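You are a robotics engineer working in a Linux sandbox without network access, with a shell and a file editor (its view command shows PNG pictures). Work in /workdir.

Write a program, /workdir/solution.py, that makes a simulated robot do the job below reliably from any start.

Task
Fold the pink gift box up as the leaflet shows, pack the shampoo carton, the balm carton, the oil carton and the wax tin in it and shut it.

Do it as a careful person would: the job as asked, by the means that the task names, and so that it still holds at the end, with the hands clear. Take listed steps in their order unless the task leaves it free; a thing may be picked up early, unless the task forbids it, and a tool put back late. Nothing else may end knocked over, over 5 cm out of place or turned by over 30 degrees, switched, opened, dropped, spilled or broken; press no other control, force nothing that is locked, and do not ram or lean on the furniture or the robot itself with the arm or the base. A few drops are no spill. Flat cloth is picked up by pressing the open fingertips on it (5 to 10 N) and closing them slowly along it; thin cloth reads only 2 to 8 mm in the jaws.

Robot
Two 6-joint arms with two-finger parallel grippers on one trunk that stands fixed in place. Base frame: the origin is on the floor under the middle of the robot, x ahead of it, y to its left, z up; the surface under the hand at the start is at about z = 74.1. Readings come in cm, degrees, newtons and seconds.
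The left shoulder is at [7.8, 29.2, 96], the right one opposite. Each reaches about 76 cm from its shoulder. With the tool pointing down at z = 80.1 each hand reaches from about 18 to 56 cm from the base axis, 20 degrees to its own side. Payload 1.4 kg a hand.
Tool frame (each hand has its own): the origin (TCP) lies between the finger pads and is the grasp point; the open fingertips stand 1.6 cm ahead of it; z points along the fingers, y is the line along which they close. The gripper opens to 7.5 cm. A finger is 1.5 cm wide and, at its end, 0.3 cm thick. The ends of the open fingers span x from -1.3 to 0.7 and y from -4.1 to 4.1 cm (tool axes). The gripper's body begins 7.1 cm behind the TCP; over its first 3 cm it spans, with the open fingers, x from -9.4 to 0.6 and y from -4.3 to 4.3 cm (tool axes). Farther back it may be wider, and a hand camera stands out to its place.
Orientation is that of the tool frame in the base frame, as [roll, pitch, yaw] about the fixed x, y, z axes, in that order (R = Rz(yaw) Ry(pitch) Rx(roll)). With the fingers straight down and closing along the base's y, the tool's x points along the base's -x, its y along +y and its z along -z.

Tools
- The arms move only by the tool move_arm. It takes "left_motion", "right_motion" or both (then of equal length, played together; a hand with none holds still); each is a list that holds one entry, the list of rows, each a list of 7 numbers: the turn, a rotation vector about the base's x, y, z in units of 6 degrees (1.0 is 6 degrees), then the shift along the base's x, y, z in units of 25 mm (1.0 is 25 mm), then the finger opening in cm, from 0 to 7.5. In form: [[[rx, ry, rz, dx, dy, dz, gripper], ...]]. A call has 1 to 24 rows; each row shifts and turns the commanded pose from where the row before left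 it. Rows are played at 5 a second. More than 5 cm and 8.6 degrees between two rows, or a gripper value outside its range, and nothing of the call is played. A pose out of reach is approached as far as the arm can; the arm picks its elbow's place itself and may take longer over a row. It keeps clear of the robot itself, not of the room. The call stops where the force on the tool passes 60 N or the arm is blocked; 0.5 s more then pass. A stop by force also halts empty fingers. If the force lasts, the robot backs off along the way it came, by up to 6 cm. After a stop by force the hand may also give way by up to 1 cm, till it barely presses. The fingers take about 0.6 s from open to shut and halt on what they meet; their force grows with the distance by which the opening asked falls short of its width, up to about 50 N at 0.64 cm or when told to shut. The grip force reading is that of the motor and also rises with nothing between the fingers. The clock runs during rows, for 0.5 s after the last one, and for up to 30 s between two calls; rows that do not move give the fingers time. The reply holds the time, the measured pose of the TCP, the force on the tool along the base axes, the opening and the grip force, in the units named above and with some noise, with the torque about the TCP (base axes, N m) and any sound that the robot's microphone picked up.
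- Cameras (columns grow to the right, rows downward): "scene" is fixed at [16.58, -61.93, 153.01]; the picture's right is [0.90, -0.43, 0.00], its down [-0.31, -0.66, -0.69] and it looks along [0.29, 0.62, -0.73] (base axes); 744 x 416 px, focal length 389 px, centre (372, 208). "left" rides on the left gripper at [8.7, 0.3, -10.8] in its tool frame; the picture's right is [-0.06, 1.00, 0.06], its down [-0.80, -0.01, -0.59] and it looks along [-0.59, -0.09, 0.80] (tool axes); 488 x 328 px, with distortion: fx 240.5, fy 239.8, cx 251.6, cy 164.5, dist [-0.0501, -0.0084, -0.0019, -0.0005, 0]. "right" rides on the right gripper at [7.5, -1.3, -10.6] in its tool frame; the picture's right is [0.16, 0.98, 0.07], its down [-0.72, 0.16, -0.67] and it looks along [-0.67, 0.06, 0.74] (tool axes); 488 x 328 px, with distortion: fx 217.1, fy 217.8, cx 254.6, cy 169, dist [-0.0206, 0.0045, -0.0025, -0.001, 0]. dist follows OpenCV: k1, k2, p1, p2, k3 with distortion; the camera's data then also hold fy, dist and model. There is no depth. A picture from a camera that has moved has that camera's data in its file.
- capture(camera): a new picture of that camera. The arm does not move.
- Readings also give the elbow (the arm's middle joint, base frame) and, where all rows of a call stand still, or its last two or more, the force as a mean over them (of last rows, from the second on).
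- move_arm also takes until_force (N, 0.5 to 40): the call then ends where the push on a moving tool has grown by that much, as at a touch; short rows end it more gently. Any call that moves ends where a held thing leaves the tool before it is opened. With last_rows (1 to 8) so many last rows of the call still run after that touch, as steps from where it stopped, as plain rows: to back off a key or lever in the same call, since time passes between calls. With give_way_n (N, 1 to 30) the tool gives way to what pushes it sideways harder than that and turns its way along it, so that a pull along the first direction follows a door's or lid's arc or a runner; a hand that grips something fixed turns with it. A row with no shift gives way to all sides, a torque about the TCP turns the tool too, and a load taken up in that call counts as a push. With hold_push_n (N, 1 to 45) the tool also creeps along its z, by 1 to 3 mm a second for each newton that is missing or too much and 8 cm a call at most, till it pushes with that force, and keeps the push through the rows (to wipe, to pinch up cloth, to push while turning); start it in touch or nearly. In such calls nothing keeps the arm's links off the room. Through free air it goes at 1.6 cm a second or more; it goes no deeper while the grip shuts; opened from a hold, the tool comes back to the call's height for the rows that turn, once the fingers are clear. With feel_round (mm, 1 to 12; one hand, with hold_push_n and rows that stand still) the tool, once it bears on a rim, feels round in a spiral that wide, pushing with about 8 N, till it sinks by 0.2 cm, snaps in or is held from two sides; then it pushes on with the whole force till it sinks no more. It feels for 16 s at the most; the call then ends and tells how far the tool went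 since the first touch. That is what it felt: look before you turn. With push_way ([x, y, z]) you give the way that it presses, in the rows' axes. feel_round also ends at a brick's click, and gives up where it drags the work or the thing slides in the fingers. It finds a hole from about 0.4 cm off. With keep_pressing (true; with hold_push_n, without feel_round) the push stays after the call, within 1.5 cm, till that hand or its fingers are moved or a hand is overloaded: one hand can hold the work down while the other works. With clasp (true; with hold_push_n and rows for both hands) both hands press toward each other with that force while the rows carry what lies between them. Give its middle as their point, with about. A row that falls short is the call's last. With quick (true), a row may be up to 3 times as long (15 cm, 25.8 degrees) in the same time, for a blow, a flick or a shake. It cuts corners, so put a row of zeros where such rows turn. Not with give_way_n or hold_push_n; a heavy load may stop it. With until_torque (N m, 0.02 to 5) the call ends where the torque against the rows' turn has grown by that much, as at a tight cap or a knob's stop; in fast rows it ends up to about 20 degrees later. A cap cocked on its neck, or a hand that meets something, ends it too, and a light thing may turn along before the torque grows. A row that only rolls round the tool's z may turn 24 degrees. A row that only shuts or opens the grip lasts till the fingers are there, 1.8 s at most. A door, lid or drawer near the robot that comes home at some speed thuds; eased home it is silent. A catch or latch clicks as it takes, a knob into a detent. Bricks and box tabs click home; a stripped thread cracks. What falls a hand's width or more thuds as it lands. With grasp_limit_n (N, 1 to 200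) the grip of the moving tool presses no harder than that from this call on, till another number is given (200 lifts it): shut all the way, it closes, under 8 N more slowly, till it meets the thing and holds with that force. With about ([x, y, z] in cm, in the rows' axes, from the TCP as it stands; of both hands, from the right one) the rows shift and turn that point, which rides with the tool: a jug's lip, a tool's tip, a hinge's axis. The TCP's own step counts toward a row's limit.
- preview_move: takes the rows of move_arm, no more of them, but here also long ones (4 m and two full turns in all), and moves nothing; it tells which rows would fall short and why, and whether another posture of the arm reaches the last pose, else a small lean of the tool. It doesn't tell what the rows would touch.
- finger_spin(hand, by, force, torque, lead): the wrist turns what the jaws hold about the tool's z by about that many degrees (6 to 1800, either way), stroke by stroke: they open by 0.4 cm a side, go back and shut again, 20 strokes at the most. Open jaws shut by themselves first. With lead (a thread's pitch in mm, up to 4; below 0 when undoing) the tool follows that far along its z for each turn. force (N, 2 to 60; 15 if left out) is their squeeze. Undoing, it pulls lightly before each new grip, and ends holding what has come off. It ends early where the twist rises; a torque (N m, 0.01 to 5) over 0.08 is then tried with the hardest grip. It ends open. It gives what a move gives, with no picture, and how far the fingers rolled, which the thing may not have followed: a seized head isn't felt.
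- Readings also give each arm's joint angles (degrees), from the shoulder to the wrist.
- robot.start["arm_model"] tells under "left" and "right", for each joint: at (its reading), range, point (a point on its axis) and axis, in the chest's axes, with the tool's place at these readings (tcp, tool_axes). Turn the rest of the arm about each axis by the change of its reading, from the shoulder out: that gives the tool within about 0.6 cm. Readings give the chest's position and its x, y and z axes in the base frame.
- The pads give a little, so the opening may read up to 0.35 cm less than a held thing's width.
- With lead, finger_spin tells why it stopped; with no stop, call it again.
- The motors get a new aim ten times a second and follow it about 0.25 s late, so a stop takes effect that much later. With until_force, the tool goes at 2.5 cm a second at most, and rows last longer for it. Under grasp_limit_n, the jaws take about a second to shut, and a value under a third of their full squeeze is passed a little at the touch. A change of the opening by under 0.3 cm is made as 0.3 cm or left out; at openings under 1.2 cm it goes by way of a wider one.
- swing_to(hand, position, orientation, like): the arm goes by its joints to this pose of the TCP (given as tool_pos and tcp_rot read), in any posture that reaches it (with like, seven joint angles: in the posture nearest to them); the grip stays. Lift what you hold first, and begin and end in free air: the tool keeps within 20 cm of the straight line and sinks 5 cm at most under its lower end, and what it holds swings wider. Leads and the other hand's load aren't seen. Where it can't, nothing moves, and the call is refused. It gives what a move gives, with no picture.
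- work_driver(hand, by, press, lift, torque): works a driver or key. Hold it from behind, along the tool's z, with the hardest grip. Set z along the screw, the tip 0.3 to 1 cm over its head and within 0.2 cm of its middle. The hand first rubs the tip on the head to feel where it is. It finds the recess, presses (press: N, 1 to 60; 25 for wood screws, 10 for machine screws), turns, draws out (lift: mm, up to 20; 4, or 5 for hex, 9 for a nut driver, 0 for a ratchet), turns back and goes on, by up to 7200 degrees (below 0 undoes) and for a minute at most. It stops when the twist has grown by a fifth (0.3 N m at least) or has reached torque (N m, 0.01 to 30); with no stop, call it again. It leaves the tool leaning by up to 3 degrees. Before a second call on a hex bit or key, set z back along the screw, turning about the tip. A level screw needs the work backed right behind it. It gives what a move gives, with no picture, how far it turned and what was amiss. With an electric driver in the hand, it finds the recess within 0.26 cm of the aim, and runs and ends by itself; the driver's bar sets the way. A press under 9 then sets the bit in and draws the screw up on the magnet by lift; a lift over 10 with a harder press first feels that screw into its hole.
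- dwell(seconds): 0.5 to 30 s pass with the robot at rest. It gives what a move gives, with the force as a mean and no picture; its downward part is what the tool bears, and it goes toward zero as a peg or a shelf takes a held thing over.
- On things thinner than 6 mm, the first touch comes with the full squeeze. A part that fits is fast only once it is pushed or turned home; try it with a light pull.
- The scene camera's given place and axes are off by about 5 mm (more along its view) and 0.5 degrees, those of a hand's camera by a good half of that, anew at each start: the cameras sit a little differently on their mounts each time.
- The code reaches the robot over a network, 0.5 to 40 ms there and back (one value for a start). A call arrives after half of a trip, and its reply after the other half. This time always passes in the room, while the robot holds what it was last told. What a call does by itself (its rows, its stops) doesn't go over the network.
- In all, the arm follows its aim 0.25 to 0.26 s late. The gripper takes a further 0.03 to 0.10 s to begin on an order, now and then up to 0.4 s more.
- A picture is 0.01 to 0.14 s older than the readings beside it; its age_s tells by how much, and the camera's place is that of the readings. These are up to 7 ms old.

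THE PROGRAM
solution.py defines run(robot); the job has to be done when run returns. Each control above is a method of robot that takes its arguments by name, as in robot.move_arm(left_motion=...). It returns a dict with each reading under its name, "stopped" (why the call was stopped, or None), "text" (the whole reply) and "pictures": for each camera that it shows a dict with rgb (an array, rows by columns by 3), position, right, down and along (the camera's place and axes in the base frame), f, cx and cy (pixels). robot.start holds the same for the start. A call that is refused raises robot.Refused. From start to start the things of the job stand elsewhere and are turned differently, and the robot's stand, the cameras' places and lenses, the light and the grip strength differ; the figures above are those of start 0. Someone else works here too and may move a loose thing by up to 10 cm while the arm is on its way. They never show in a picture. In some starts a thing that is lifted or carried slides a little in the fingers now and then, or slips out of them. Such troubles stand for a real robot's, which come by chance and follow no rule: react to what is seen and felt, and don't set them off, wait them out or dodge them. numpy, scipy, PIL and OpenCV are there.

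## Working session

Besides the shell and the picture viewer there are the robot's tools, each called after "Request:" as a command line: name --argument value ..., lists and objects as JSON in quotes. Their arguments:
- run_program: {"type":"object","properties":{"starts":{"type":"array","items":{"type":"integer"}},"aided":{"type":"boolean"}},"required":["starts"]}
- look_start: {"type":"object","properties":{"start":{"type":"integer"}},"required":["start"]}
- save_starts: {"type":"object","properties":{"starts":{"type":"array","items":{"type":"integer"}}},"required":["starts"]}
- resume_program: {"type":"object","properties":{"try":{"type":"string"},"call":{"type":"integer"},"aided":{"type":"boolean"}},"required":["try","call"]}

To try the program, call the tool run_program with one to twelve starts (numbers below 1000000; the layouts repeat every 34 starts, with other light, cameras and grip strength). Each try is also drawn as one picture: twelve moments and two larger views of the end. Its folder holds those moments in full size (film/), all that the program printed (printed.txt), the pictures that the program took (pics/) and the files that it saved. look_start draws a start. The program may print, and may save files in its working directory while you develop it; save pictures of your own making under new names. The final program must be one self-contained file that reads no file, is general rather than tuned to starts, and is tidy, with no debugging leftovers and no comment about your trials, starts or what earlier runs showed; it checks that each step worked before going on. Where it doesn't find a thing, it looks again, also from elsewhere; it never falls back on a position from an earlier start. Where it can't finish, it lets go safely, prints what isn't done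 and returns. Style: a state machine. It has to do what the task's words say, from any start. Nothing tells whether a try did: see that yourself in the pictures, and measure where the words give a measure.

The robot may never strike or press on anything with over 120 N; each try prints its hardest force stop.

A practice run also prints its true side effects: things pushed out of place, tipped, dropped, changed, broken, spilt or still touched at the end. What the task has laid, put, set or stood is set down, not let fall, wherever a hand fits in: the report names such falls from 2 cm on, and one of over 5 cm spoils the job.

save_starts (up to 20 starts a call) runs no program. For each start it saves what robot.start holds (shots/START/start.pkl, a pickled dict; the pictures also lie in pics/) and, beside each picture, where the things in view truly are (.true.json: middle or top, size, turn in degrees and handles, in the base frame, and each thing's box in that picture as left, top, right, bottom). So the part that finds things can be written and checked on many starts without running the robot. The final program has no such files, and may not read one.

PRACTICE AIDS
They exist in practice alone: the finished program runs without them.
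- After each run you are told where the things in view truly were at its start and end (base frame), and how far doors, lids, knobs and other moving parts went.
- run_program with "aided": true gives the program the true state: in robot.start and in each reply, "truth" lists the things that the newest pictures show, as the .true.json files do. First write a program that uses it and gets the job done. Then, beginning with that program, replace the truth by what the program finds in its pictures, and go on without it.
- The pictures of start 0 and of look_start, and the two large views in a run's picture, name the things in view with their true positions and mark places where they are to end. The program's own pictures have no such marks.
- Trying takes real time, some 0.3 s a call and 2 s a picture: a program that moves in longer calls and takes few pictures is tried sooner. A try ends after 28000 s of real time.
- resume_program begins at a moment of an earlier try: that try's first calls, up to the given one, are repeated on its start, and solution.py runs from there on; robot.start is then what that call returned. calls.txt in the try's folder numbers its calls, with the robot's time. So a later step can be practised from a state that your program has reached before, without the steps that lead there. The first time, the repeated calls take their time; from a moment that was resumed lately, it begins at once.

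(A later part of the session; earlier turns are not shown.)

```bash
cd /workdir && cat src/f_fold.py
```

```text
# ---------------------------------------------------------------- folding

OUTER, INNER = 1, -1


def fingertip(lean, across):
    """The lowest corner of a fingertip when the hand leans so far toward its camera."""
    return np.array([0.4 if lean >= 0 else -0.55, across, 1.6])


class Stance(namedtuple("Stance", "world hand crease along turn lean")):
    """A hand that closes across a crease. Places are given as x (out from the crease) and z (over the table)."""

    def frame(self):
        return self.world.box() @ crease_frame(self.crease)

    def point(self, finger, grip):
        return fingertip(self.lean, -np.sign(self.turn) * finger * grip / 2)

    def step(self, x, z, tilt, grip, finger=OUTER, force=(0, 0)):
        """A positive tilt raises the outer finger."""
        F, point = self.frame(), self.point(finger, grip)
        R = F[:3, :3] @ rot(EY, -tilt) @ rot(EZ, self.turn) @ DOWN @ rot(EY, -self.lean)
        return Step(tool_at(R, apply(F, (x, self.along, z)), point), grip, F[:3, :3] @ (force[0], 0, force[1]), point)

    def where(self, arm, finger=OUTER):
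        return apply(inv(self.frame()) @ arm.place(), self.point(finger, arm.width))[::2]

    def as_aimed(self, arm):
        """This stance, at that place along the crease where the arm aims now."""
        return self._replace(along=apply(inv(self.frame()) @ fk(arm.hand, arm.aim + arm.error()), self.point(0, 0))[1])

    def polar(self, panel, y):
        """How far from the crease, and at which angle, this place on a panel's middle line now is."""
        x, _, z = apply(inv(self.frame()) @ self.world.poses()[panel], (0, y, MID))
        return np.hypot(x, z - MID), heading((x, z - MID))

    def shove(self, x, aside=0.0):
        """The shut fingertips grazing the table, so far aside along the crease."""
        return self._replace(along=self.along + aside).step(x, 0, -8, 0.2, INNER, (0, -1.5))

    def astride(self, z, grip):
        """The fingertips at this height on either side of the standing wall."""
        return self.step(-0.35 if self.crease == "front" else 4 * cos(self.world.angle(self.crease)), z, 0, grip, 0)

    def pinch(self, x, tilt, width, press, squeeze=0.0):
        """The inner finger presses on the card at x, and the jaws are told to shut to less than this width."""
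        return self.step(x, BOARD, tilt, width, INNER, (0, -press))._replace(grip=width - squeeze)

    def bend(self, x, radius, angle, press):
        """A pinch whose outer fingertip is behind a flap at this angle, so far from its crease."""
        across = behind(radius, angle) - (x, BOARD)
        step = self.pinch(x, heading(across), norm(across), press)
        return step._replace(point=self.point(np.interp(angle, (110, 160), (-1, 0)), step.grip))

    def scoop(self, length, angle, push=0.0, overlap=1.8):
        """The slanted outer finger under the edge of a flap at this angle, and later behind it."""
        steep = max(angle, 65)
        x, z = behind(length, angle) - overlap * np.array([cos(steep), sin(steep)])
        inward = -np.interp(steep - angle, (0, 25), (0, push))
        return self.step(x, max(z, 0.1), -25, 3.0, force=(inward * cos(angle), inward * sin(angle)))

    def heave(self, length, angle, push=0.0):
        """The slanted, shut fingers under the lid's far end, and later behind it, as it rises with the back wall."""
        steep = max(angle, 66)
        x, z = behind(length, angle) - 2 * np.array([cos(steep), sin(steep)])
        inward = -np.interp(steep - angle, (0, 30), (0, push))
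        return self.step(x, max(z, 0.3), -40, 0.2, INNER, (inward * cos(angle), inward * sin(angle)))

    def lower(self, angle, push=0.0, brace=0.0):
        """The inner finger on the lid, at this angle to the upright back wall; the outer one closes in behind the wall."""
        place = behind(np.interp(angle, (66, 90), (5, 6.5)), 90 + angle) + (0, WALL)
        across = (np.interp(angle, (40, 64), (2.5, MID)), 3.8) - place
        return self.step(*place, max(heading(across), -40), min(norm(across), WIDE), INNER,
                         (-brace - push * cos(angle), -push * sin(angle)))

    def tuck(self, lid, flap, push=0.0):
        """From the front, the shut fingertips on the middle of the lid's flap, when lid and flap are at these angles."""
        T = self.world.poses(changes={"lid": lid + 90 - self.world.angle("back"), "flap": flap})["flap"]
        x, _, z = apply(inv(self.frame()) @ T, PANELS["flap"].crease + (0, 2.0, -0.35))
        return self.step(x, z, -25, 0.2, INNER, (-push, 0))

    def roll(self, wall, over, push=0.0):
        """The inner fingertip behind the inner wall, when the front wall and the roll over it are at these angles."""
        x, z = behind(WALL, wall) + 0.66 * np.array([cos(wall + over / 2), sin(wall + over / 2)]) + behind(3.1, wall + over) - MID
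        tilt = np.interp(over, (90, 170), (-20, 0))
        grip = max((np.interp(over, (0, 60, 100, 125), (0, 2, 2, MID)) - x) / cos(tilt), 0.95 if over > 90 else 1.5)
        return self.step(x, z, tilt, grip, INNER, (-push * sin(wall + over), push * cos(wall + over)))


def behind(radius, angle):
    """The place on the outer face of a flap at this angle, so far from its crease."""
    return np.array([radius * cos(angle) + MID * sin(angle), MID + radius * sin(angle) - MID * cos(angle)])


class Astride(namedtuple("Astride", "world hand ear turn skew lean")):
    """A hand astride a side wall at an ear. Places are given from the ear's crease: inward, and along the wall."""

    def step(self, finger, inward, along, z, grip, tilt=0, force=(0, 0)):
        """That finger's leading corner at this place; a tilt lowers the outer finger."""
        box, signs = self.world.box(), -np.sign(PANELS[self.ear].crease) * (1, 1, 0)
        R = rot(EY, -signs[0] * tilt) @ rot(EZ, self.turn + self.skew) @ DOWN @ rot(EY, -self.lean)
        point = fingertip(-self.fin_leads(), -finger * np.sign(R[0, 1]) * signs[0] * grip / 2)
        place = signs * (inward - HALF_X, along - 7.82, 0) + z * EZ
        return Step(box @ tool_at(R, place, point), grip, box[:3, :3] @ (signs * (*force, 0)), point)

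    def fin_leads(self):
        return int(self.turn * PANELS[self.ear].crease[1] < 0)

    def poke(self, angle, push=0.0):
        """The outer fingertip low behind the ear, where it does not tip the side wall."""
        inward, along = (4.4 * sin(angle), -4.4 * cos(angle)) if angle > 0 else (6 * sin(angle), -4.4)
        return self.step(OUTER, inward, along, 1.3, np.clip(2.8 - inward, 3.5, WIDE), 18,
                         (push * cos(angle), push * sin(angle)))

    def swing(self, angle, push=0.0, outside=1.6):
        """The inner finger behind the ear's top edge, and the other one so far outside the wall."""
        lead = 2.5 * np.tan(RAD * (42 - self.lean if self.fin_leads() else self.lean))
        inward, along = 3.5 * sin(angle) - MID * cos(angle), -3.5 * cos(angle) - MID * sin(angle)
        return self.step(INNER, inward, along - lead, 2.2, inward + outside, 0, (push * cos(angle), push * sin(angle)))


class Hold(namedtuple("Hold", "world hand place turn lean grip")):
    """Fingertips that press the box to the table."""

    def step(self, force=(0, 0, 0)):
        box, point = self.world.box(), fingertip(self.lean, 0)
        R = box[:3, :3] @ rot(EZ, self.turn) @ DOWN @ rot(EY, -self.lean)
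        return Step(tool_at(R, apply(box, self.place), point), self.grip, force, point)


def flap_length(name):
    outline = PANELS[name].outline
    return apply(inv(crease_frame(name)), np.column_stack([outline, np.zeros(len(outline))]))[:, 0].max()


class Folder(Rig):
    """The ways of bending the card."""

    def stances(self, crease, alongs, leans=(-12, -3, 4, 12, 19, 26)):
        for hand, along, turn, lean in itertools.product(HANDS, alongs, (90, -90), leans):
            yield 0.02 * abs(lean - 4) + 0.06 * abs(along - alongs[0]), Stance(self.world, hand, crease, along, turn, lean)

    def holds(self, places, blocks=(), z=BOARD, grip=6.0, leans=(-20, 3, 20, 35), force=22):
        """Ranked ways of pressing on the box at these places, of which the first is liked best."""
        options = []
        for hand, place, turn, lean in itertools.product(HANDS, places, range(0, 360, 30), leans):
            hold = Hold(self.world, hand, (*place, z), turn, lean, grip)
            options.append((0.05 * norm(np.subtract(place, places[0])) + 0.012 * abs(lean), hand,
                            [hold.step(-force * EZ), hold.step().raised(7.5 - z)], hold))
        return self.rank(options, self.standing() + list(blocks), True)

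    def press(self, hold, force):
        arm = self.arms[hold.hand]
        arm.settle(hold.step().raised(1))
        if arm.miss(hold.step())[2] > 1.8:
            raise Setback("something is in the way of the holding hand")
        arm.go(hold.step(), hold.step(-force * EZ))
        self.world.loosen_box(0.3, 1)

    def release(self, hold):
        arm = self.arms[hold.hand]
        arm.relax()
        self.lift(hold.hand)
        self.world.loosen_box(0.8, 2)

    def take_hold(self, hold, hand, step, force):
        """One hand holds the box down, and the other waits over its first step."""
        self.travel(**{hold.hand: self.over(hold.step()), hand: self.over(step)})
        self.look_again()
        self.press(hold, force)

    def look_again(self, cameras=CAMERAS):
        """A look that also makes sure that the box still is where the step was planned for."""
        before = self.world.x[:2].copy()
        self.look(cameras)
        if norm(self.world.x[:2] - before) > 2.5:
            raise Setback("the box has been moved")

    def open_way(self, place):
        """Whether the box can go straight to this place (x, y, yaw) without touching the goods or what lies behind it."""
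        world, gaps = self.world, []
        dots = np.reshape([good.dots() - 2 * EZ for good in world.goods.values()], (-1, 3))
        for between in np.linspace(world.x[World.PLACE], place, 5):
            with world.box_at(between):
                blocks = panel_blocks(world.poses())
            gaps.append((min(block_distance(dots, *block).min(initial=9) for block in blocks),
                         world.depth - max(self.inland(corners_of(block)).max() for block in blocks)))
        return np.all(np.min(gaps, 0) > np.minimum(np.subtract(gaps[0], 0.2), 1.0))

    def berths(self, least):
        """Places between the arms, so far behind the table's edge at least, to which the box could be drawn."""
        world = self.world
        square = world.x[3] + wrap(heading(world.table[:, 0]) - world.x[3], 180)
        for depth, aside, turn in itertools.product(np.arange(least, 22, 3), range(-16, 17, 8), (0, -14, 14, -28, 28)):
            x = (world.table[:3, 3] @ world.table[:3, 0] + depth - aside * world.table[1, 0]) / world.table[0, 0]
            if 33 < x < max(41, world.table[0, 3] + 17):
                yield np.array([x, aside, square + turn])

    def moves(self, least):
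        """Places to which the box can be brought, each with the way of doing so."""
        if self.handles():
            yield from ((place, partial(self.drag, place)) for place in self.berths(least))
            return
        for (name, end), length, slant in itertools.product((("front", 9.8), ("back", 23.8)), (6, 12), (0, -0.45, 0.45)):
            pushes = [(cost, s.hand, [s.shove(end + 2).raised(7), s.shove(end + 2), s.shove(end - length, slant * length)], s)
                      for cost, s in self.stances(name, (6 * slant,), (-12, 4, 20, 35))]
            stance = self.best(self.rank(pushes, self.standing(), True))[1]
            if stance:
                before, after = apply(stance.frame(), [(end, stance.along, 0), (end - length, stance.along + slant * length, 0)])
                middle = after + rot(EZ, 2.2 * slant * length) @ (self.world.x[:3] - before)
                place = np.array([*middle[:2], self.world.x[3] + 2.2 * slant * length])
                if min(self.inland([before, after])) > 2 and self.inland(middle) > 8:
                    yield place, partial(self.shove, stance, end, length, slant, place)

    def arrange(self, plan, least=7.0, fair=-3.0):
        """The best plan, after bringing the box to a better place if the plan is less than fair where it is."""
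        for _ in range(3):
            here, found = self.world.x[World.PLACE], plan()
            score = found[0] - 5 * max(least - 1.5 - self.inland(self.world.x[:3]), 0)
            best = (score + 1, None)
            for place, move in sorted(self.moves(least), key=lambda m: norm((m[0] - here) * (1, 1, 0.3))) if score < fair else ():
                if best[0] < fair + 0.5 or not best[1]:
                    if self.open_way(place):
                        with self.world.box_at(place):
                            best = max(best, (plan()[0], move), key=lambda pair: pair[0])
            if not best[1]:
                break
            best[1]()
        else:
            found = plan()
        if found[1] is None:
            raise Setback("the hands have no room for the next step")
        return found[1:]

    def shove(self, stance, end, length, slant, place):
        """Pushes the flat blank on by one of its ends, with the fingertips grazing the table."""
        arm = self.arms[stance.hand]
        self.alone(stance.hand, stance.shove(end + 2))
        self.look_again([stance.hand, "scene"])
        arm.settle(stance.shove(end + 2).raised(1))
        arm.go(stance.shove(end + 2), stance.shove(end - length - 1, slant * length), speed=0.6, rest=1)
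        self.world.x[World.PLACE] = place
        self.world.loosen_box(2, 6)
        arm.relax()
        self.lift(stance.hand)
        self.look()

    def handles(self):
        """The walls that stand, and by which the box can be drawn."""
        return [name for name in (*SIDES, "front") if abs(self.world.angle(name) - 90) < 16]

    def drag(self, place):
        """Takes the box by a wall and draws it to this place (x, y, yaw)."""
        world, here, options = self.world, self.world.x[World.PLACE], []
        for cost, s in itertools.chain(*[self.stances(name, (0, -4, 4)) for name in self.handles()]):
            with world.box_at(place):
                room = self.room(s.hand, [s.astride(7, 3.5), s.astride(2.8, 3.5)], self.standing())[0]
            if room > -1:
                options.append((cost - self.comfort(room), s.hand, [s.astride(7, 3.5), s.astride(2.8, 3.5)], s))
        stance = self.best(self.rank(options, self.standing()))[1]
        if stance is None:
            if norm(place - here) < 6:
                raise Setback("no hand can draw the box")
            return self.drag((here + place) / 2)
        arm = self.arms[stance.hand]
        self.alone(stance.hand, stance.astride(7, 3.5))
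        self.look_again([stance.hand, "scene"])
        arm.settle(stance.astride(5.8, 3.5))
        arm.go(stance.astride(2.8, 3.5), stance.astride(2.8, 0), speed=0.6, rest=2, grasp_limit_n=35)
        grasp, path = inv(arm.place()) @ world.box(), []
        for between in np.linspace(world.x[World.PLACE], place, 5):
            with world.box_at(between):
                path.append(stance.astride(3.0, 0))
        arm.go(*path, speed=0.7, rest=1)
        box = arm.place() @ grasp
        world.x[World.PLACE] = *box[:2, 3], here[2] + wrap(heading(box[:, 0]) - here[2])
        world.loosen_box(1, 5)
        arm.relax()
        arm.go(arm.here()._replace(grip=3.5), grasp_limit_n=200)
        self.lift(stance.hand)
        self.look()

    def straddle(self, stance, x, press):
        """Presses the inner finger on the card at x with the outer one just on the table; tells at which tilt."""
        arm = self.arms[stance.hand]
        arm.glide(stance.step(x, 2.5, -4.4, WIDE, INNER))
        self.look([stance.hand])
        arm.settle(stance.step(x, 1.1, -4.4, WIDE, INNER))
        arm.go(stance.pinch(x, -4.4, WIDE, 0), stance.pinch(x, -4.4, WIDE, 5), speed=0.3)
        for tilt in np.arange(-4.4, 0, 0.7):
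            arm.go(stance.pinch(x, tilt, WIDE, press))
            if arm.force @ stance.frame()[:3, 0] > -0.14 * press:
                break
        return tilt

    def crack(self, stance, length, top=26, press=28):
        """Lifts a flat flap by its edge till its crease gives. The inner finger slides, which keeps the pinch tight."""
        arm, level = self.arms[stance.hand], self.straddle(stance, length - 7.05, press)

        def pinched(tilt, more=0.0):
            width = np.interp(tilt, (level, 12, top), (6.6, 5.6, 5.4))
            x = np.sqrt(length ** 2 - (width * sin(max(tilt + 2, 0))) ** 2) - width * cos(tilt)
            return stance.step(x, BOARD, tilt, width + more, INNER, (-0.2 * press, -press))

        arm.go(stance.pinch(length - 7.05, level, 7.2, press, 0.6), rest=1)
        arm.go(*[pinched(tilt) for tilt in (*np.arange(level, 12, 1.2), *np.linspace(13, top, 4))])
        arm.go(pinched(top, 1.0))
        self.let_go(stance, stance.where(arm, INNER)[0], top)

    def let_go(self, stance, x, tilt):
        self.arms[stance.hand].glide(stance.pinch(x, tilt, WIDE, 0), stance.step(x + 0.3, 2.5, 26, WIDE, INNER),
                                     speed=1.5, grasp_limit_n=200)
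        self.world.loosen_box(0.5, 2)

    def gauge(self, stance):
        """Looks from two sides, since one view can't tell a flat flap from a lifted one."""
        arm, first = self.arms[stance.hand], self.world.pin(self.picture(stance.hand), self.doubts)
        arm.glide(stance.step(max(stance.where(arm, INNER)[0], -3), 3, 0, WIDE, INNER))
        self.inspect([stance.hand, "scene"], [first])

    def ratchet(self, stance, length, top, press=24):
        """Takes a flap whose edge is off the table as far over as one pinch can."""
        arm, start = self.arms[stance.hand], self.world.angle(stance.crease)
        edge = behind(length, start)
        x = max(max(edge[0], 0.3) + 0.5 - WIDE, -length - 0.8)
        level = np.interp(edge[1], (1, 2, 4), (-4, -1, 5))
        radius = min(length - 1.2, 0.15 - 0.5 * x)

        def on_edge(angle, tilt):
            return (behind(length, angle) - (x, BOARD)) @ (cos(tilt), sin(tilt))

        arm.settle(stance.step(x, 1.1, level, WIDE, INNER))
        arm.go(stance.pinch(x, level, WIDE, 0), stance.pinch(x, level, WIDE, press))
        if start < 70:
            arm.go(stance.pinch(x, level, 6.9, press, 0.8), rest=2, grasp_limit_n=0.45 * press)
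            for tilt in (14, 28):
                width = arm.width - 0.6
                arm.go(stance.pinch(x, tilt, width, press, min(1.2, width - on_edge(110, 28))), speed=0.5)
            while on_edge(105, 28) < arm.width < width - 0.5:
                width = arm.width - 0.5
                arm.go(stance.pinch(x, 28, width, press, 0.8), speed=0.5, rest=1)
        if start >= 70 or arm.width < on_edge(100, 28):
            path = [stance.bend(x, radius, angle, press) for angle in np.linspace(100, top if radius > 1.9 else 120, 6)]
            arm.go(*path, speed=0.5, rest=1, grasp_limit_n=0.7 * press)
            arm.go(*path[::-1], speed=0.5)
        arm.go(stance.pinch(x, 20, WIDE, press), speed=0.5, grasp_limit_n=200)
        self.let_go(stance, x, 20)

    def flap_options(self, name, alongs, length=None, whole=True):
        """Ranked stances for lifting a flap's edge and, if whole, for working it right over."""
        length = length or flap_length(name)
        return self.rank([(cost + 2 * (s.lean < -5), s.hand, [
            s.step(length - 7, 7, 0, WIDE, INNER), s.pinch(length - 7, -4.5, WIDE, 28), s.pinch(length - 6.5, 28, 6, 26)]
            + whole * [s.bend(-length - 0.8, 0.55 + length / 2, angle, 24) for angle in (126, 170)], s)
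            for cost, s in self.stances(name, alongs)], self.standing(but="back" if "lid" in lineage(name) else name), True)

    def on_lid(self, stance, back):
        """The inner finger over its place on the lid, when the back wall is at this angle."""
        world, step = self.world, stance.step(flap_length(stance.crease) - 7, 2.5, -4.4, WIDE, INNER)
        place = apply(inv(world.box()) @ step.T, step.point)
        lid = world.poses(changes={"back": back, "lid": min(world.angle("lid"), back)})["lid"]
        return step._replace(T=tool_at(step.T[:3, :3], apply(lid, place), step.point))

    def bear_down(self, stance):
        """Brings the springy lid down near the table with the inner finger."""
        world = self.world
        self.arms[stance.hand].glide(*[self.on_lid(stance, back) for back in np.linspace(world.angle("back"), 0, 4)], speed=1.2)
        for name in ("back", "lid"):
            world.expect(name, min(world.angle(name), 6), 4)

    def ear_stance(self, name):
        end = np.sign(PANELS[name].crease[1])
        places = [(x, -end * y) for x in (0, -4, 4) for y in (3, 10.5, 16)]

        def plan():
            options = []
            for hand, turn, skew, lean in itertools.product(HANDS, (90, -90), (0, -12, 12), (16, 26, 36)):
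                s = Astride(self.world, hand, name, turn, skew, lean)
                steps = [s.poke(-35).raised(6), s.poke(-35), s.poke(100, 2), s.swing(30), s.swing(90, 2), s.swing(180)]
                options.append((0.1 * abs(skew) + 0.04 * (36 - lean), hand, steps, s))
            return self.choose(self.rank(options, self.standing()), self.holds(places))

        return self.arrange(plan)

    def poke_ear(self, stance):
        arm, start = self.arms[stance.hand], min(self.world.angle(stance.ear) - 15, -30)
        arm.glide(stance.poke(start).raised(5))
        self.look([stance.hand])
        arm.settle(stance.poke(start))
        arm.go(*[stance.poke(angle, 2) for angle in range(0, 81, 20)], speed=0.6)
        arm.go(*[stance.poke(angle) for angle in (50, 20)])

    def turn_ear(self, stance, top):
        """Swings an ear in, and pinches it toward its side wall up to the top angle."""
        arm, start = self.arms[stance.hand], self.world.angle(stance.ear) - 25
        arm.glide(stance.swing(start).raised(4))
        self.look([stance.hand])
        arm.settle(stance.swing(start))
        arm.go(*[stance.swing(angle, 1.5) for angle in np.linspace(start, 110, 5)], stance.swing(130, 1.5, 0.5), speed=0.6)
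        arm.go(stance.swing(145, 0, 0.1), stance.swing(top, 0, 0.1), speed=0.3, rest=2, grasp_limit_n=25)
        arm.go(stance.swing(135, 0, 0.1), *[stance.swing(angle) for angle in (110, 90, 70)], speed=0.6, grasp_limit_n=200)

    def front_stance(self):
        def plan():
            works = self.rank([(cost, s.hand, [s.scoop(11, 0).raised(6), s.scoop(11, 0), s.scoop(9.7, 95), s.roll(40, 0),
                                               s.roll(90, 0), s.roll(90, 90), s.step(MID, 1.8, 0, 1.0, force=(0, -34))], s)
                               for cost, s in self.stances("front", (0, -2, 2))], self.standing("front"))
            return self.choose(works, self.holds([(x, y) for x in (0, -3, 3) for y in (4, 1, 10.5)]))

        return self.arrange(plan)

    def scoop_front(self, stance):
        """Gets a finger under the lifted front edge, and raises the three front panels by it."""
        arm = self.arms[stance.hand]
        arm.settle(stance.scoop(11.2, 0).raised(0.5))
        arm.go(stance.step(10.6, 0, -25, 3, force=(0, -2)))
        arm.follow([stance.scoop(9.7, angle, 4) for angle in range(6, 96)], 1, 8, 1.3)
        arm.go(*[stance.scoop(9.7, angle) for angle in (80, 60, 45)], stance.scoop(11.5, 40))

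    def roll_front(self, stance):
        """Stands the front wall up, and rolls the inner wall over the ears and down."""
        arm, start = self.arms[stance.hand], min(stance.polar("inner", -17.95)[1] - 12, self.world.angle("front") + 2)
        arm.settle(stance.roll(start, 0).raised(5))
        arm.settle(stance.roll(start, 0).raised(1.5))
        arm.go(*[stance.roll(wall, 0) for wall in (55, 70, 85)])
        arm.go(*[stance.roll(90, over, over / 30) for over in (10, 30, 50, 70)], speed=0.6)
        arm.go(*[stance.roll(90, over, 7) for over in range(90, 131, 10)], speed=0.3)
        arm.go(*[stance.roll(90, over) for over in (140, 150, 160)], speed=0.3, rest=1, grasp_limit_n=20)
        arm.go(stance.step(MID, 3, 0, 1.0), speed=0.3, rest=2)

    def stroke_front(self, stance):
        """Pinches the rolled wall shut and strokes it downward, which sets the tabs in their slots."""
        arm = self.arms[stance.hand]
        arm.go(stance.step(0.8, 1.8, 0, 2.8), speed=0.4, rest=1)
        arm.go(stance.step(MID, 2.2, 0, 1.0)._replace(grip=0), speed=0.3, rest=3, grasp_limit_n=12)
        for push in (18, 26, 34):
            if not self.tabs_clicked() and stance.where(arm)[1] > 0.7:
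                arm.go(stance.step(MID, 1.8, 0, 1.0, force=(0, -push))._replace(grip=0), speed=0.2, rest=1)
        arm.relax()
        arm.go(stance.step(1.6, 1.8, 0, 4.0), speed=0.5, grasp_limit_n=200)

    def tabs_clicked(self):
        return sum(arm.clicks for arm in self.arms.values()) >= 2

    def lid_options(self, length, last):
        return self.rank([(cost + 0.3 * abs(s.along), s.hand, [
            s.heave(length + 3, 0).raised(7), *[s.heave(length, angle) for angle in (0, 35, 75)],
            *[s.lower(angle, angle / 9) for angle in (30, 66, 90) if angle <= last]], s)
            for cost, s in self.stances("back", (0, -2, 2), (-12, 4, 20, 35))], self.standing("back"))

    def raise_lid(self, stance, panel, y):
        """Lifts the lid by its far end, then pushes it low down, so that it is the back wall that comes upright."""
        arm, (length, start) = self.arms[stance.hand], stance.polar(panel, y)
        start = min(start, 70)
        outside = stance.heave(length + 3, start - 3)
        arm.glide(self.over(outside))
        arm.settle(outside.raised(0.3))
        if start < 8:
            arm.go(stance.heave(length + 2, 0)._replace(force=-2 * EZ))
        arm.go(*[stance.heave(length, start + more, 2) for more in (1, 3, 6)], speed=0.6)
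        arm.go(*[stance.heave(length - 0.8, angle, 2) for angle in np.arange(start + 12, 78, 6)], speed=0.9)
        arm.go(stance.heave(16, 85), stance.heave(12.5, 95), stance.lower(30, 2), speed=0.7)
```

```bash
cd /workdir && cat src/a_geom.py src/b_blank.py
```

```text
"""Fold the pink gift box as its leaflet shows, pack the four goods in it and shut it.

Lengths are in cm, angles in degrees, forces in newtons.
"""
import enum
import itertools
import re
from collections import namedtuple
from contextlib import contextmanager
from functools import partial

import cv2
import numpy as np
from scipy.optimize import least_squares
from scipy.spatial.distance import cdist
from scipy.spatial.transform import Rotation

# ---------------------------------------------------------------- geometry

EX, EY, EZ = np.eye(3)
RAD = np.pi / 180
DOWN = np.diag([-1.0, 1.0, -1.0])


def sin(deg):
    return np.sin(np.radians(deg))


def cos(deg):
    return np.cos(np.radians(deg))


def heading(v):
    return np.degrees(np.arctan2(v[1], v[0]))


def wrap(deg, period=360):
    return (deg + period / 2) % period - period / 2


def norm(v):
    return np.linalg.norm(v, axis=-1)


def unit(v):
    return np.asarray(v, float) / norm(v)


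def rot(axis, deg):
    """Turn about a unit axis; an array of angles gives an array of matrices."""
    x, y, z = axis
    K = np.array([[0, -z, y], [z, 0, -x], [-y, x, 0]], float)
    deg = np.asarray(deg, float)[..., None, None]
    return np.eye(3) + sin(deg) * K + (1 - cos(deg)) * (K @ K)


def rotvec(R):
    return np.degrees(Rotation.from_matrix(R).as_rotvec())


def pose(R=np.eye(3), p=(0, 0, 0)):
    T = np.zeros(R.shape[:-2] + (4, 4))
    T[..., :3, :3], T[..., :3, 3], T[..., 3, 3] = R, p, 1
    return T


def nudge(six):
    return pose(cv2.Rodrigues(np.radians(six[3:]))[0], six[:3])


def inv(T):
    return pose(T[:3, :3].T, -T[:3, :3].T @ T[:3, 3])


def apply(T, points):
    return np.asarray(points, float) @ T[:3, :3].T + T[:3, 3]


def corners_of(block):
    return apply(block[0], list(itertools.product(*zip(*block[1:]))))


def top_of(block):
    return corners_of(block)[:, 2].max()


def block_distance(points, T, low, high):
    p = apply(inv(T), points)
    out = np.maximum(low - p, p - high)
    return norm(np.maximum(out, 0)) + np.minimum(out.max(-1), 0)


# ---------------------------------------------------------------- the arms

HANDS = ("left", "right")
CAMERAS = (*HANDS, "scene")
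SIDE = {"left": 1, "right": -1}
OTHER = {"left": "right", "right": "left"}
JOINT_LOW = np.array([-148.0, -88.0, 28.0, -88.0, 2.0, -118.0])
JOINT_HIGH = np.array([173.0, 118.0, 175.0, 88.0, 178.0, 118.0])
STIFFNESS = np.array([80.0, 80.0, 80.0, 10.0, 10.0, 10.0]) * RAD   # N m for each degree
STICTION = np.array([0.12, 0.38, 0.28, 0.22, 0.2, 0.22])           # how far a joint trails its command
GEAR_GIVE = 0.07                                                   # unread give, as a share of the read one
WIDE = 7.5


def frames(hand, q):
    """Poses of the six joints and the tool; q may hold many postures."""
    s, q = SIDE[hand], np.asarray(q, float)
    links = ((-s * EZ, 0, (6, 30 * s, 96)), (EY, 0, (2, 0, 0)), (EY, 90, (0, 0, 26.4)),
             (EY, 90, (24.5, 0, 6)), (s * EX, 90, (0, 0, -7.4)), (s * EZ, 0, (0, 0, 0)))
    chain = [np.eye(4)]
    for j, (axis, zero, offset) in enumerate(links):
        chain.append(chain[-1] @ pose(rot(axis, q[..., j] - zero), offset))
    return np.stack(chain[1:] + [chain[-1] @ pose(DOWN, (-4.4, 0, -16.63))], -3)


def fk(hand, q):
    return frames(hand, q)[..., 6, :, :]


def joint_axes(hand, q):
    """Each joint's axis and a point on it."""
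    s, F = SIDE[hand], frames(hand, q)[:6]
    return np.einsum("nij,nj->ni", F[:, :3, :3], [-s * EZ, EY, EY, EY, s * EX, s * EZ]), F[:, :3, 3]


def ik(hand, T):
    s = SIDE[hand]
    wrist = apply(T, (-4.4, 0, -16.63)) - (6, 30 * s, 96)
    M = rot(EZ, -heading(wrist)) @ T[:3, :3] @ DOWN
    pitch = heading((M[2, 2], M[0, 2]))
    roll = np.degrees(np.arcsin(np.clip(-M[1, 2], -1, 1)))
    out, up = norm(wrist[:2]) - 2 + 7.4 * sin(pitch), wrist[2] + 7.4 * cos(pitch)
    a, b = 26.4, np.hypot(24.5, 6)
    stretch = (out * out + up * up - a * a - b * b) / (2 * a * b)
    bend = np.degrees(np.arccos(np.clip(stretch, -1, 1))) - 60 * max(stretch - 1, 0)
    shoulder = heading((up, out)) - heading((a + b * cos(bend), b * sin(bend)))
    elbow = bend + heading((24.5, 6))
    return np.array([-s * heading(wrist), shoulder, elbow, 180 + pitch - shoulder - elbow,
                     90 + s * roll, s * heading((M[1, 1], M[1, 0]))])


def joint_margin(q):
    return np.minimum(q - JOINT_LOW, JOINT_HIGH - q).min(-1)


def arm_balls():
    """Balls that cover an arm: frame, place in it, radius, which finger carries it, and whether it is a finger's blade."""
    balls = []
    for k in (1, -1):
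        balls += [(6, x, k * y, z, r, k, 1) for x, y, z, r in (
            (-0.1, 0.1, 1.1, 0.5), (-0.5, 0.3, 0, 0.9), (-0.5, 0.5, -1.5, 1.0), (-2.2, 0.4, -1.6, 0.9),
            (-0.9, 1.1, -3.3, 1.4), (-3.4, 1.0, -3.6, 1.4))]
        balls += [(6, x, k * 2, -6.6, 1.7, k, 0) for x in (-1.1, -4.4, -7.8)]
        balls += [(6, x, k * 2.4, -8, 2.1, 0, 0) for x in (-1.6, -7.2)]
    balls += [(6, x, 0, z, r, 0, 0) for x, z, r in (
        (-1, -6.8, 1.4), (-7.8, -6.8, 1.4), (-4.4, -11.5, 3.2), (-4.4, -16.6, 3.5),
        (2.5, -13, 1.0), (6, -13, 1.0), (9.3, -12.2, 2.0))]
    balls += [(3, -4, 0, -7.4, 3.3, 0, 0), (3, -3, 0, -3.5, 3, 0, 0), (3, 0, 0, 0, 4, 0, 0)]
    balls += [(2, x, 0, 6, 3.5, 0, 0) for x in (4, 9, 14, 19)] + [(2, 0, 0, 0, 4.5, 0, 0)]
    return np.array(balls, float)


BALLS = arm_balls()
RADII, BLADE = BALLS[:, 4], BALLS[:, 6] > 0


def ball_places(hand, q, grip):
    F = frames(hand, q)[..., BALLS[:, 0].astype(int), :3, :]
    local = BALLS[:, 1:4] + np.multiply.outer(grip / 2, np.outer(BALLS[:, 5], EY))
    return np.einsum("...ij,...j->...i", F[..., :3], local) + F[..., 3]


def pad(across=0.0):
    """A fingertip's corner on the camera's side, so far from the middle along the closing line."""
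    return np.array([0.4, across, 1.6])


def tool_at(R, place, point=pad()):
    """The tool pose that brings this point of the tool to that place."""
    return pose(R, np.asarray(place, float) - R @ point)


def blade_corners(finger, grip):
    """Corners of the last 3 cm of a finger (1 or -1)."""
    return np.array([(x, finger * (grip / 2 + y), z) for x, y, z in (
        (0.45, 0, 1.6), (0.45, 0.26, 1.6), (-0.6, 0, 1.6), (-0.6, 0.26, 1.6),
        (0.45, 0, -1.4), (0.45, 1.15, -1.4), (-3.2, 0, -1.4), (-3.2, 0.5, -1.4))])


# ---------------------------------------------------------------- the blank
# Its own frame has the origin on the table under the floor's middle, and y toward the lid.

BOARD = 0.29
MID = BOARD / 2
HALF_X, HALF_Y, WALL, LID = 9.16, 8.16, 4.72, 15.29
TOP = WALL + BOARD
Panel = namedtuple("Panel", "parent crease axis outline")


def blank_panels():
    def whole(half):
        return half + [(-x, y) for x, y in half[::-1]]

    panels = {
        "floor": (None, (0, 0), EX, whole([(HALF_X, -HALF_Y), (HALF_X, HALF_Y)])),
        "front": ("floor", (0, -HALF_Y), -EX, whole([(HALF_X, -12.88), (HALF_X, -HALF_Y)])),
        "rim": ("front", (0, -12.88), -EX, whole([(8.68, -13.54), (8.68, -12.88)])),
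        "inner": ("rim", (0, -13.54), -EX, whole([(3.4, -17.95), (3.4, -18.18), (6.75, -18.18), (6.75, -17.95),
                                                  (8.68, -17.95), (8.68, -13.54)])),
        "back": ("floor", (0, HALF_Y), EX, whole([(HALF_X, HALF_Y), (HALF_X, 12.87)])),
        "lid": ("back", (0, 12.87), EX, whole([(8.7, 12.87), (8.7, 28.16)])),
        "flap": ("lid", (0, 28.16), EX, whole([(8.2, 28.16), (7.0, 32.0)])),
    }
    for s, tag in ((1, "+"), (-1, "-")):
        for name, parent, crease, axis, outline in (
            ("side", "floor", (HALF_X, 0), -s * EY, [(HALF_X, -7.82), (13.9, -7.82), (13.9, 7.82), (HALF_X, 7.82)]),
            ("front ear", "side" + tag, (11.5, -7.82), -EX,
             [(9.36, -13.66), (12.55, -13.66), (13.72, -11.7), (13.72, -7.82), (9.36, -7.82)]),
            ("back ear", "side" + tag, (11.5, 7.82), EX,
             [(9.36, 7.82), (13.72, 7.82), (13.72, 11.3), (12.55, 13.1), (9.36, 13.1)]),
            ("wing", "lid", (8.7, 21.8), -s * EY,
             [(8.7, 13.5), (9.7, 13.85), (10.9, 15.0), (11.8, 16.3), (12.5, 17.7), (12.5, 26.0), (8.7, 27.45)]),
        ):
            panels[name + tag] = (parent, (s * crease[0], crease[1]), axis, [(s * x, y) for x, y in outline][::s])
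    return {name: Panel(parent, np.array([*crease, MID]), axis, np.array(outline, float))
            for name, (parent, crease, axis, outline) in panels.items()}


PANELS = blank_panels()
NAMES = list(PANELS)
SIDES = ("side+", "side-")
SLOTS = [np.array([(x, -7.78), (x, -7.26), (x + 3.65, -7.26), (x + 3.65, -7.78)]) for x in (-6.9, 3.25)]


def lineage(name):
    return [name] + lineage(PANELS[name].parent) if name else []


CARRIES = np.array([[a in lineage(b) for b in NAMES] for a in NAMES])


def cell(xy):
    return np.clip(np.rint((xy + (16, 20)) * 20), 0, (639, 1079)).astype(np.int32)


def blank_map():
    """Raster of the flat blank: each cell holds its panel's number, or -1."""
    raster = np.full((1080, 640), -1, np.int32)
    for i, name in enumerate(NAMES):
        cv2.fillPoly(raster, [cell(PANELS[name].outline)], i)
    return cv2.fillPoly(raster, [cell(slot) for slot in SLOTS], -1)


BLANK_MAP = blank_map()


def panel_at(xy):
    ij = cell(xy)
    return BLANK_MAP[ij[..., 1], ij[..., 0]]


def edge_samples(step=0.6):
    """Points along all panel edges: panel number, place, outward direction, and whether the edge is a cut one."""
    rows = []
    for i, name in enumerate(NAMES):
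        for loop in [PANELS[name].outline] + (SLOTS if name == "floor" else []):
            for a, b in zip(loop, np.roll(loop, -1, 0)):
                n, out = int(round(norm(b - a) / step)), unit(b - a)[::-1] * (1, -1)
                for k in range(n):
                    p = a + (b - a) * (k + 0.5) / n
                    rows.append((i, *p, MID, *out, 0, panel_at(p + 0.09 * out) < 0))
    rows = np.array(rows)
    return rows[:, 0].astype(int), rows[:, 1:4], rows[:, 4:7], rows[:, 7] > 0


EDGE_PANEL, EDGE_PLACE, EDGE_OUT, EDGE_CUT = edge_samples()


def folded(box, angles):
    """Pose of each panel, from flat coordinates to the base frame."""
    poses = {}
    for name, (parent, crease, axis, _) in PANELS.items():
        R = rot(axis, angles.get(name, 0.0))
        poses[name] = poses[parent] @ pose(R, crease - R @ crease) if parent else box
    return poses


def crease_frame(name):
    """In flat coordinates: the origin is under the crease, x points out along the flat panel, z up."""
    _, crease, axis, _ = PANELS[name]
    return pose(np.column_stack([np.cross(EZ, axis), -axis, EZ]), crease * (1, 1, 0))


def panel_blocks(poses):
    return [(T, np.append(PANELS[name].outline.min(0), 0), np.append(PANELS[name].outline.max(0), BOARD))
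            for name, T in poses.items()]


def first_hit(poses, eye, targets):
    """For rays from the eye through the targets: how far along the first panel is met (1 at the target)."""
    T = np.array([poses[name] for name in NAMES])
    start = np.einsum("pji,pj->pi", T[:, :3, :3], eye - T[:, :3, 3])[:, None]
    way = (targets - eye) @ T[:, :3, :3]
    face = MID + np.multiply.outer((0, MID), np.sign(start[..., 2] - MID))
    t = (face - start[..., 2]) / np.where(abs(way[..., 2]) < 1e-6, 1e-6, way[..., 2])
    hit = (t > 0) & (panel_at(start[..., :2] + t[..., None] * way[..., :2]) == np.arange(len(NAMES))[:, None])
    return np.where(hit, t, np.inf).min((0, 1))
```

```bash
cd /workdir && cat src/e_rig.py src/i_run.py
```

```text
# ---------------------------------------------------------------- moving

class Setback(Exception):
    """A step went wrong and may be tried again."""


class Step(namedtuple("Step", "T grip force point", defaults=((0, 0, 0), pad()))):
    """A true tool pose and an opening, with the force that this point of the tool is to exert there."""

    def raised(self, height):
        return Step(pose(p=(0, 0, height)) @ self.T, self.grip, point=self.point)

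    def load(self, hand, q):
        """By how much the soft joints must be commanded beyond q to give that force."""
        if not np.any(self.force):
            return np.zeros(6)
        axes, points = joint_axes(hand, q)
        return (np.cross(apply(self.T, self.point) - points, self.force) * axes).sum(1) / 100 / STIFFNESS


class Arm:
    def __init__(self, robot, hand, world):
        self.robot, self.hand, self.world = robot, hand, world
        self.sag, self.way = np.zeros(6), np.zeros(6)
        self.take(robot.start)
        self.grip = float(np.clip(self.width, 0, WIDE))
        self.command, self.aim, self.load = self.read, self.read, np.zeros(6)
        self.carried, self.clicks = None, 0   # the good in the jaws, in the tool's frame; the clicks heard so far

    @staticmethod
    def pose_read(reply, hand):
        return pose(Rotation.from_euler("xyz", reply[hand + "_tcp_rot"], degrees=True).as_matrix(),
                    reply[hand + "_tool_pos"])

    def take(self, reply):
        self.read = ik(self.hand, self.pose_read(reply, self.hand))
        self.width = reply[self.hand + "_grip_width"]
        self.squeeze = reply[self.hand + "_gripper_force"]
        self.force = np.array(reply[self.hand + "_ft_force"], float)

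    def bend(self):
        lag = self.read - self.command
        return GEAR_GIVE * lag + 0.1 * np.tanh(lag / 0.2)

    def error(self):
        return self.world.joint_error(self.hand, self.read)

    def joints(self):
        return self.read + self.bend() + self.error()

    def place(self):
        return fk(self.hand, self.joints())

    def balls(self):
        return ball_places(self.hand, self.joints(), self.width)

    def here(self):
        return Step(self.place(), self.grip)

    def orders_to(self, step, speed):
        """Commanded joints and openings that lead straight to the step, at most speed cm apart."""
        start, load, grip = fk(self.hand, self.aim + self.error()), self.load, self.grip
        turn = rotvec(step.T[:3, :3] @ start[:3, :3].T)
        shift = apply(step.T, step.point) - apply(start, step.point)
        goal = ik(self.hand, step.T)
        more = step.load(self.hand, goal) - load
        n = int(max(norm(shift) / speed, (norm(turn) + norm(more)) / min(3 + 2 * speed, 7),
                    abs(step.grip - grip) / (2 * speed), abs(goal - self.error() - self.aim)[2] / (2.5 + 3 * speed))) + 1
        orders = []
        for t in np.arange(1, n + 1) / n:
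            R = cv2.Rodrigues(np.radians(t * turn))[0] @ start[:3, :3]
            q = ik(self.hand, tool_at(R, apply(start, step.point) + t * shift, step.point))
            aim = q - self.world.joint_error(self.hand, q)
            self.way = np.clip(self.way + (aim - self.aim) / 0.15, -1, 1)
            self.aim, self.load, self.grip = aim, load + t * more, grip + t * (step.grip - grip)
            command = aim + (1 + GEAR_GIVE) * self.load - self.sag + STICTION * self.way
            orders.append((np.clip(command, JOINT_LOW - 1, JOINT_HIGH + 1), float(np.clip(self.grip, 0, WIDE))))
        return orders

    def play(self, orders, **options):
        """Plays as many orders as one call takes, and returns those that are left."""
        rows, owners = [], []
        for i, (command, grip) in enumerate(orders):
            before, after = fk(self.hand, [self.command, command])
            turn, shift = rotvec(after[:3, :3] @ before[:3, :3].T), after[:3, 3] - before[:3, 3]
            n = int(max(norm(turn) / 8.4, norm(shift) / 4.8)) + 1
            if len(rows) + n > 24:
                break
            rows += [[*(turn / 6 / n).tolist(), *(shift / 2.5 / n).tolist(), grip]] * n
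            owners += [i] * n
            self.command = command
        reply = self.robot.move_arm(**{self.hand + "_motion": [rows]}, **options)
        self.take(reply)
        self.clicks += reply["text"].count("click")
        if "left the tool" in reply["text"] and not self.carried:
            self.command = self.read
            return orders[owners[int(re.search(r"in row (\d+)", reply["text"])[1]) - 1]:]
        if reply["stopped"] or "out of reach" in reply["text"]:
            self.aim, self.load = self.read, np.zeros(6)
            self.command = self.read if reply["stopped"] else self.command
            raise Setback(f"the {self.hand} arm was stopped")
        return orders[owners[-1] + 1:]

    def go(self, *steps, speed=1.0, rest=0, **options):
        read, load = self.read, self.load
        orders = [order for step in steps for order in self.orders_to(step, speed)]
        orders += orders[-1:] * rest
        while orders:
            orders = self.play(orders, **options)
        self.world.arm_moved(self.hand, max(abs(self.read - read) + 8 * abs(self.load - load)), self.load)

    def glide(self, *steps, speed=3.0, **options):
        """A move that ends in free air, and so shows how far the joints sag."""
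        self.go(*steps, speed=speed, rest=1, **options)
        self.sag += np.clip(0.7 * (self.read - self.aim), -0.7, 0.7)

    def relax(self):
        """Stops pushing, where the hand is."""
        self.go(self.here(), speed=0.6)

    def miss(self, step):
        return apply(self.place(), step.point) - apply(step.T, step.point)

    def settle(self, step, speed=1.5):
        for _ in range(3):
            self.glide(step, speed=speed)
            if norm(self.miss(step)) < 0.15:
                break

    def follow(self, steps, push, most, stride=0.8):
        """Pushes along closely spaced steps, as hard as it takes up to a limit; tells whether it got to the end."""
        places = np.array([apply(step.T, step.point) for step in steps])
        ways = np.gradient(places, axis=0)
        along = np.append(0, np.cumsum(norm(np.diff(places, axis=0))))
        done, stalls = 0.0, 0
        while done < along[-1] - 0.5 * stride and stalls < 3:
            i = min(np.searchsorted(along, done + stride), len(steps) - 1)
            self.go(steps[i]._replace(force=steps[i].force + push * unit(ways[i])), speed=0.5)
            got = along[np.argmin([norm(self.miss(step)) for step in steps])]
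            push = np.clip(push + 2.5 * (along[i] - got), 0, most)
            stalls, done = stalls + (push == most and got < done + 0.1), got
        return stalls < 3


class Rig:
    """Both arms and the cameras, and the room they have."""

    def __init__(self, robot):
        self.robot = robot
        self.world = World({hand: inv(Arm.pose_read(robot.start, hand)) @ View(hand, robot.start["pictures"][hand]).T
                            for hand in HANDS})
        self.arms = {hand: Arm(robot, hand, self.world) for hand in HANDS}
        self.gains = dict.fromkeys(CAMERAS, 1)
        self.doubts = {}   # the courses of the creases that are being worked on
        for camera in CAMERAS:
            view = self.view_of(camera, robot.start)
            self.gains[camera] = view.grey_gains(self.world.eye(view), self.world.x[2])

    def picture(self, camera):
        return self.view_of(camera, self.robot.capture(camera=camera))

    def view_of(self, camera, reply):
        view = View(camera, reply["pictures"][camera], self.gains[camera])
        if camera in HANDS:
            arm = self.arms[camera]
            view.read = arm.read = ik(camera, view.T @ inv(self.world.mounts[camera]))
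            view.bend = arm.bend()
        eye = self.world.eye(view)
        for hand, arm in self.arms.items():
            view.hide_balls(eye, arm.balls(), RADII + (0.1 if hand == camera else 0.7))
            if camera == "scene":
                base, _, elbow = frames(hand, arm.joints())[:3, :3, 3]
                view.hide_balls(eye, np.vstack([np.linspace(base, elbow, 7), base - 6 * EZ]), [5] * 8)
        return view

    def goods_about(self, but=None):
        world = self.world
        goods = [*world.goods.values(), *(good.moved(world.box()) for good in world.packed.values())]
        return [good for good in goods if good.name != but]

    def inspect(self, cameras=CAMERAS, earlier=()):
        """A look that finds out anew how the creases stand that are being worked on."""
        return self.look(cameras, self.doubts, earlier)

    def look(self, cameras=CAMERAS, doubts=None, earlier=()):
        """Updates the box from new pictures; doubts gives the course of each crease whose angle is not known."""
        views = [self.picture(camera) for camera in cameras]
        carried = [arm.carried.moved(arm.place()) for arm in self.arms.values() if arm.carried]
        masks = [view.free.copy() for view in views]
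        for view, good in itertools.product(views, self.goods_about() + carried):
            if good.name not in self.world.packed or self.world.angle("lid") < 45:
                view.hide(view.project(self.world.eye(view), good._replace(size=good.size + (1, 1, 0)).corners()))
        self.world.update([*earlier, *views], doubts or {})
        for view, mask in zip(views, masks):
            view.free = mask
        return views

    def standing(self, but=None):
        """Blocks for the goods and for the panels that rise from the table, but for one and what it carries."""
        poses = {name: T for name, T in self.world.poses().items() if but not in lineage(name)}
        blocks = [block for block in panel_blocks(poses) if top_of(block) > self.world.x[2] + 1]
        return blocks + [good.block() for good in self.goods_about(but)]

    def inland(self, points):
        """How far behind the table's near edge these points lie."""
        return apply(inv(self.world.table), points)[..., 0]

    def room(self, hand, steps, blocks=(), blades=False, beyond=0):
        """The least room (cm) that these steps leave to the joints' ends and to all around; and the arm's balls."""
        q = np.array([ik(hand, step.T) for step in steps])
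        room = joint_margin(q - self.arms[hand].error()).min() / 3
        if room < -3:
            return room, None
        loads = np.array([step.load(hand, posture) for step, posture in zip(steps, q)])
        grips, pressing = np.array([step.grip for step in steps]), abs(loads).max(1) > 3
        balls = ball_places(hand, q, grips)
        swept = np.concatenate([balls, ball_places(hand, (q + loads)[pressing], grips[pressing])])
        height = balls[..., 2] - self.world.x[2]
        gaps = [room, joint_margin(q + loads - self.arms[hand].error()) / 3, (25 - abs(loads)) / 2,
                (q[:, 2] - JOINT_LOW[2] - 12 * pressing) / 3,
                (swept[..., 0] - RADII - np.interp(swept[..., 2], (90, 100), (16, 14)))[:, BALLS[:, 0] == 6],
                (height - RADII)[:, ~BLADE], self.world.depth + beyond + 0.25 * height - self.inland(balls) - RADII]
        gaps += [self.inland(apply(step.T, step.point)) - 1 for step in steps if step.force[2] < -10]
        gaps += [(block_distance(balls, *block) - RADII)[:, blades | ~BLADE] + 1 for block in blocks]
        return min(np.min(gap) for gap in gaps), swept

    @staticmethod
    def apart(balls, others):
        """The room between two arms, over any number of postures of each."""
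        a, b = balls.reshape(-1, 3), others.reshape(-1, 3)
        return (cdist(a, b) - np.resize(RADII, len(a))[:, None] - np.resize(RADII, len(b))).min() - 3

    def rank(self, options, *around):
        """Options (cost, hand, steps, payload) as (room, cost, hand, balls, payload), the best first."""
        ranked = [(*self.room(hand, steps, *around), cost, hand, payload) for cost, hand, steps, payload in options]
        ranked = [(room, cost, hand, balls, payload) for room, balls, cost, hand, payload in ranked if room > -1]
        return sorted(ranked, key=lambda option: option[1] - self.comfort(option[0]))

    @staticmethod
    def comfort(room):
        return -6 * np.exp(-room)

    def best(self, ranked):
        """The best of the ranked options, and how good it is."""
        return (self.comfort(ranked[0][0]) - ranked[0][1], ranked[0][4]) if ranked else (-np.inf, None)

    def choose(self, works, holds):
        """The best pair of ranked options that go with each other, and how good it is."""
        best = (-np.inf, None, None)
        for room, cost, hand, balls, work in works:
            for room2, cost2, hand2, balls2, hold in holds:
                score = self.comfort(room) + self.comfort(room2) - cost - cost2
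                if score <= best[0]:
                    break
                if hand2 != hand:
                    score += self.comfort(self.apart(balls, balls2) / 2)
                    best = max(best, (score, work, hold), key=lambda pair: pair[0])
        return best

    def over(self, step):
        """The step, lifted clear of all that stands on the table."""
        step = step.raised(max(self.world.x[2] + WALL + 2.8 - apply(step.T, pad())[2], 0))
        balls = BALLS[BALLS[:, 0] == 6]
        places = apply(step.T, balls[:, 1:4] + np.outer(balls[:, 5], EY) * step.grip / 2)
        places = np.vstack([places] + [arm.carried.moved(step.T).corners() for arm in self.arms.values() if arm.carried])
        lifts, radii = np.arange(0, 20.0), np.pad(balls[:, 4], (0, len(places) - len(balls)))
        close = [(block_distance(places + lifts[:, None, None] * EZ, *block) - radii).min(1) < 2 for block in self.standing()]
        return step.raised(max(lifts[np.any(close, 0)], default=-1) + 1 if close else 0)

    def parked(self, hand):
        return Step(pose(DOWN, (32, 36 * SIDE[hand], self.world.x[2] + 19)), self.arms[hand].grip)

    def route(self, hand, start, goal):
        """Steps from one pose to another by the joints, never sinking below the lower end, and over all in between."""
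        a, b = ik(hand, start.T), ik(hand, goal.T)
        shares = np.linspace(0, 1, int(abs(b - a).max() / 12) + 2)
        steps = [Step(fk(hand, a + t * (b - a)), start.grip + t * (goal.grip - start.grip)) for t in shares]
        heights = np.array([apply(step.T, pad())[2] for step in steps])
        between = [step.raised(max(min(heights[[0, -1]]) - z, 0)) for step, z in zip(steps[1:-1], heights[1:-1])]
        return [steps[0], *map(self.over, between), steps[-1]]

    def travel(self, **goals):
        """Brings the hands to these steps in free air, one at a time, by the shortest way with room."""
        blocks, best = self.standing(), (-np.inf, [])
        for parks in ((), ("left",), ("right",), HANDS, HANDS[::-1]):
            for order in itertools.permutations(goals):
                now, legs, room = {hand: arm.here() for hand, arm in self.arms.items()}, [], np.inf
                for hand, goal in [(hand, self.parked(hand)) for hand in parks] + [(hand, goals[hand]) for hand in order]:
                    steps, still = self.route(hand, now[hand], goal), now[OTHER[hand]]
                    free, balls = self.room(hand, steps[1:], blocks, True)
                    if balls is not None:
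                        free = min(free, self.apart(balls, ball_places(OTHER[hand], ik(OTHER[hand], still.T), still.grip)) / 2)
                    room, now[hand] = min(room, free), goal
                    legs.append((hand, steps[1:]))
                score = self.comfort(room) - 0.1 * sum(len(steps) for _, steps in legs)
                if set(parks) <= set(goals) and score > best[0]:
                    best = (score, legs)
        for hand, steps in best[1]:
            if len(steps) > 1 or not np.allclose(steps[0].T, self.arms[hand].place(), atol=0.05, rtol=0.02):
                self.arms[hand].glide(*steps, speed=4.0)

    def park(self):
        self.travel(**{hand: self.parked(hand) for hand in HANDS})

    def alone(self, hand, step):
        """Brings one hand over the step, with the other out of the way."""
        self.travel(**{OTHER[hand]: self.parked(OTHER[hand]), hand: self.over(step)})

    def lift(self, *hands):
        """Takes the hands straight up, leaning them back where the arm could not follow else."""
        for hand in hands:
            here = self.arms[hand].here()
            axis = joint_axes(hand, self.arms[hand].read)[0][1]
            ups = [self.over(here._replace(T=tool_at(rot(axis, -lean) @ here.T[:3, :3], apply(here.T, pad()))))
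                   for lean in (0, 10, 20, 35, -15)]
            self.arms[hand].glide(max(ups, key=lambda up: min(joint_margin(ik(hand, up.T)), 2)), speed=2.0)


# ---------------------------------------------------------------- the state machine

class State(enum.Enum):
    """The states in their order: what each is for, its step, and how often that may be tried."""
    SURVEY = ("find the blank", Job.survey, 3)
    ONE_SIDE = ("fold up one side", Job.fold_side, 4)
    OTHER_SIDE = ("fold up the other side", Job.fold_side, 4)
    EARS = ("turn in the ears", Job.fold_ears, 5)
    FRONT = ("roll the front wall over", Job.fold_front, 5)
    TABS = ("click the tabs home", Job.press_tabs, 3)
    BACK = ("fold up the back wall", Job.raise_back, 4)
    TUCKS = ("fold the wings and the flap", Job.fold_tucks, 5)
    PACK = ("pack the goods", Job.pack, 10)
    SHUT = ("shut the lid", Job.shut, 5)
    CLEAR = ("take the hands clear", Job.clear_up, 3)
    DONE = ("", None, 0)

    def __init__(self, purpose, step, tries):
        self.purpose, self.step, self.tries = purpose, step, tries

    def onward(self):
        """This state and those after it."""
        return list(State)[list(State).index(self):]


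def attempt(job, step):
    """Takes a step, and tells whether it worked."""
    try:
        step(job)
        return True
    except (Setback, job.robot.Refused) as trouble:
        print("Setback:", trouble)
        return False


def work(job, state):
    failures = dict.fromkeys(State, 0)
    while state is not State.DONE and failures[state] < state.tries:
        if not attempt(job, state.step):
            failures[state] += 1
            any(attempt(job, Job.recover) for _ in range(3))
        elif state is State.CLEAR and job.lid_angle() < 84:
            state = State.SHUT
            failures[state] += 1
        else:
            state = state.onward()[1]
    return state


def run(robot):
    left = work(Job(robot), State.SURVEY).onward()[:-1]
    print("Not done: " + "; ".join(state.purpose for state in left) if left else "The box is folded, packed and shut.")
```

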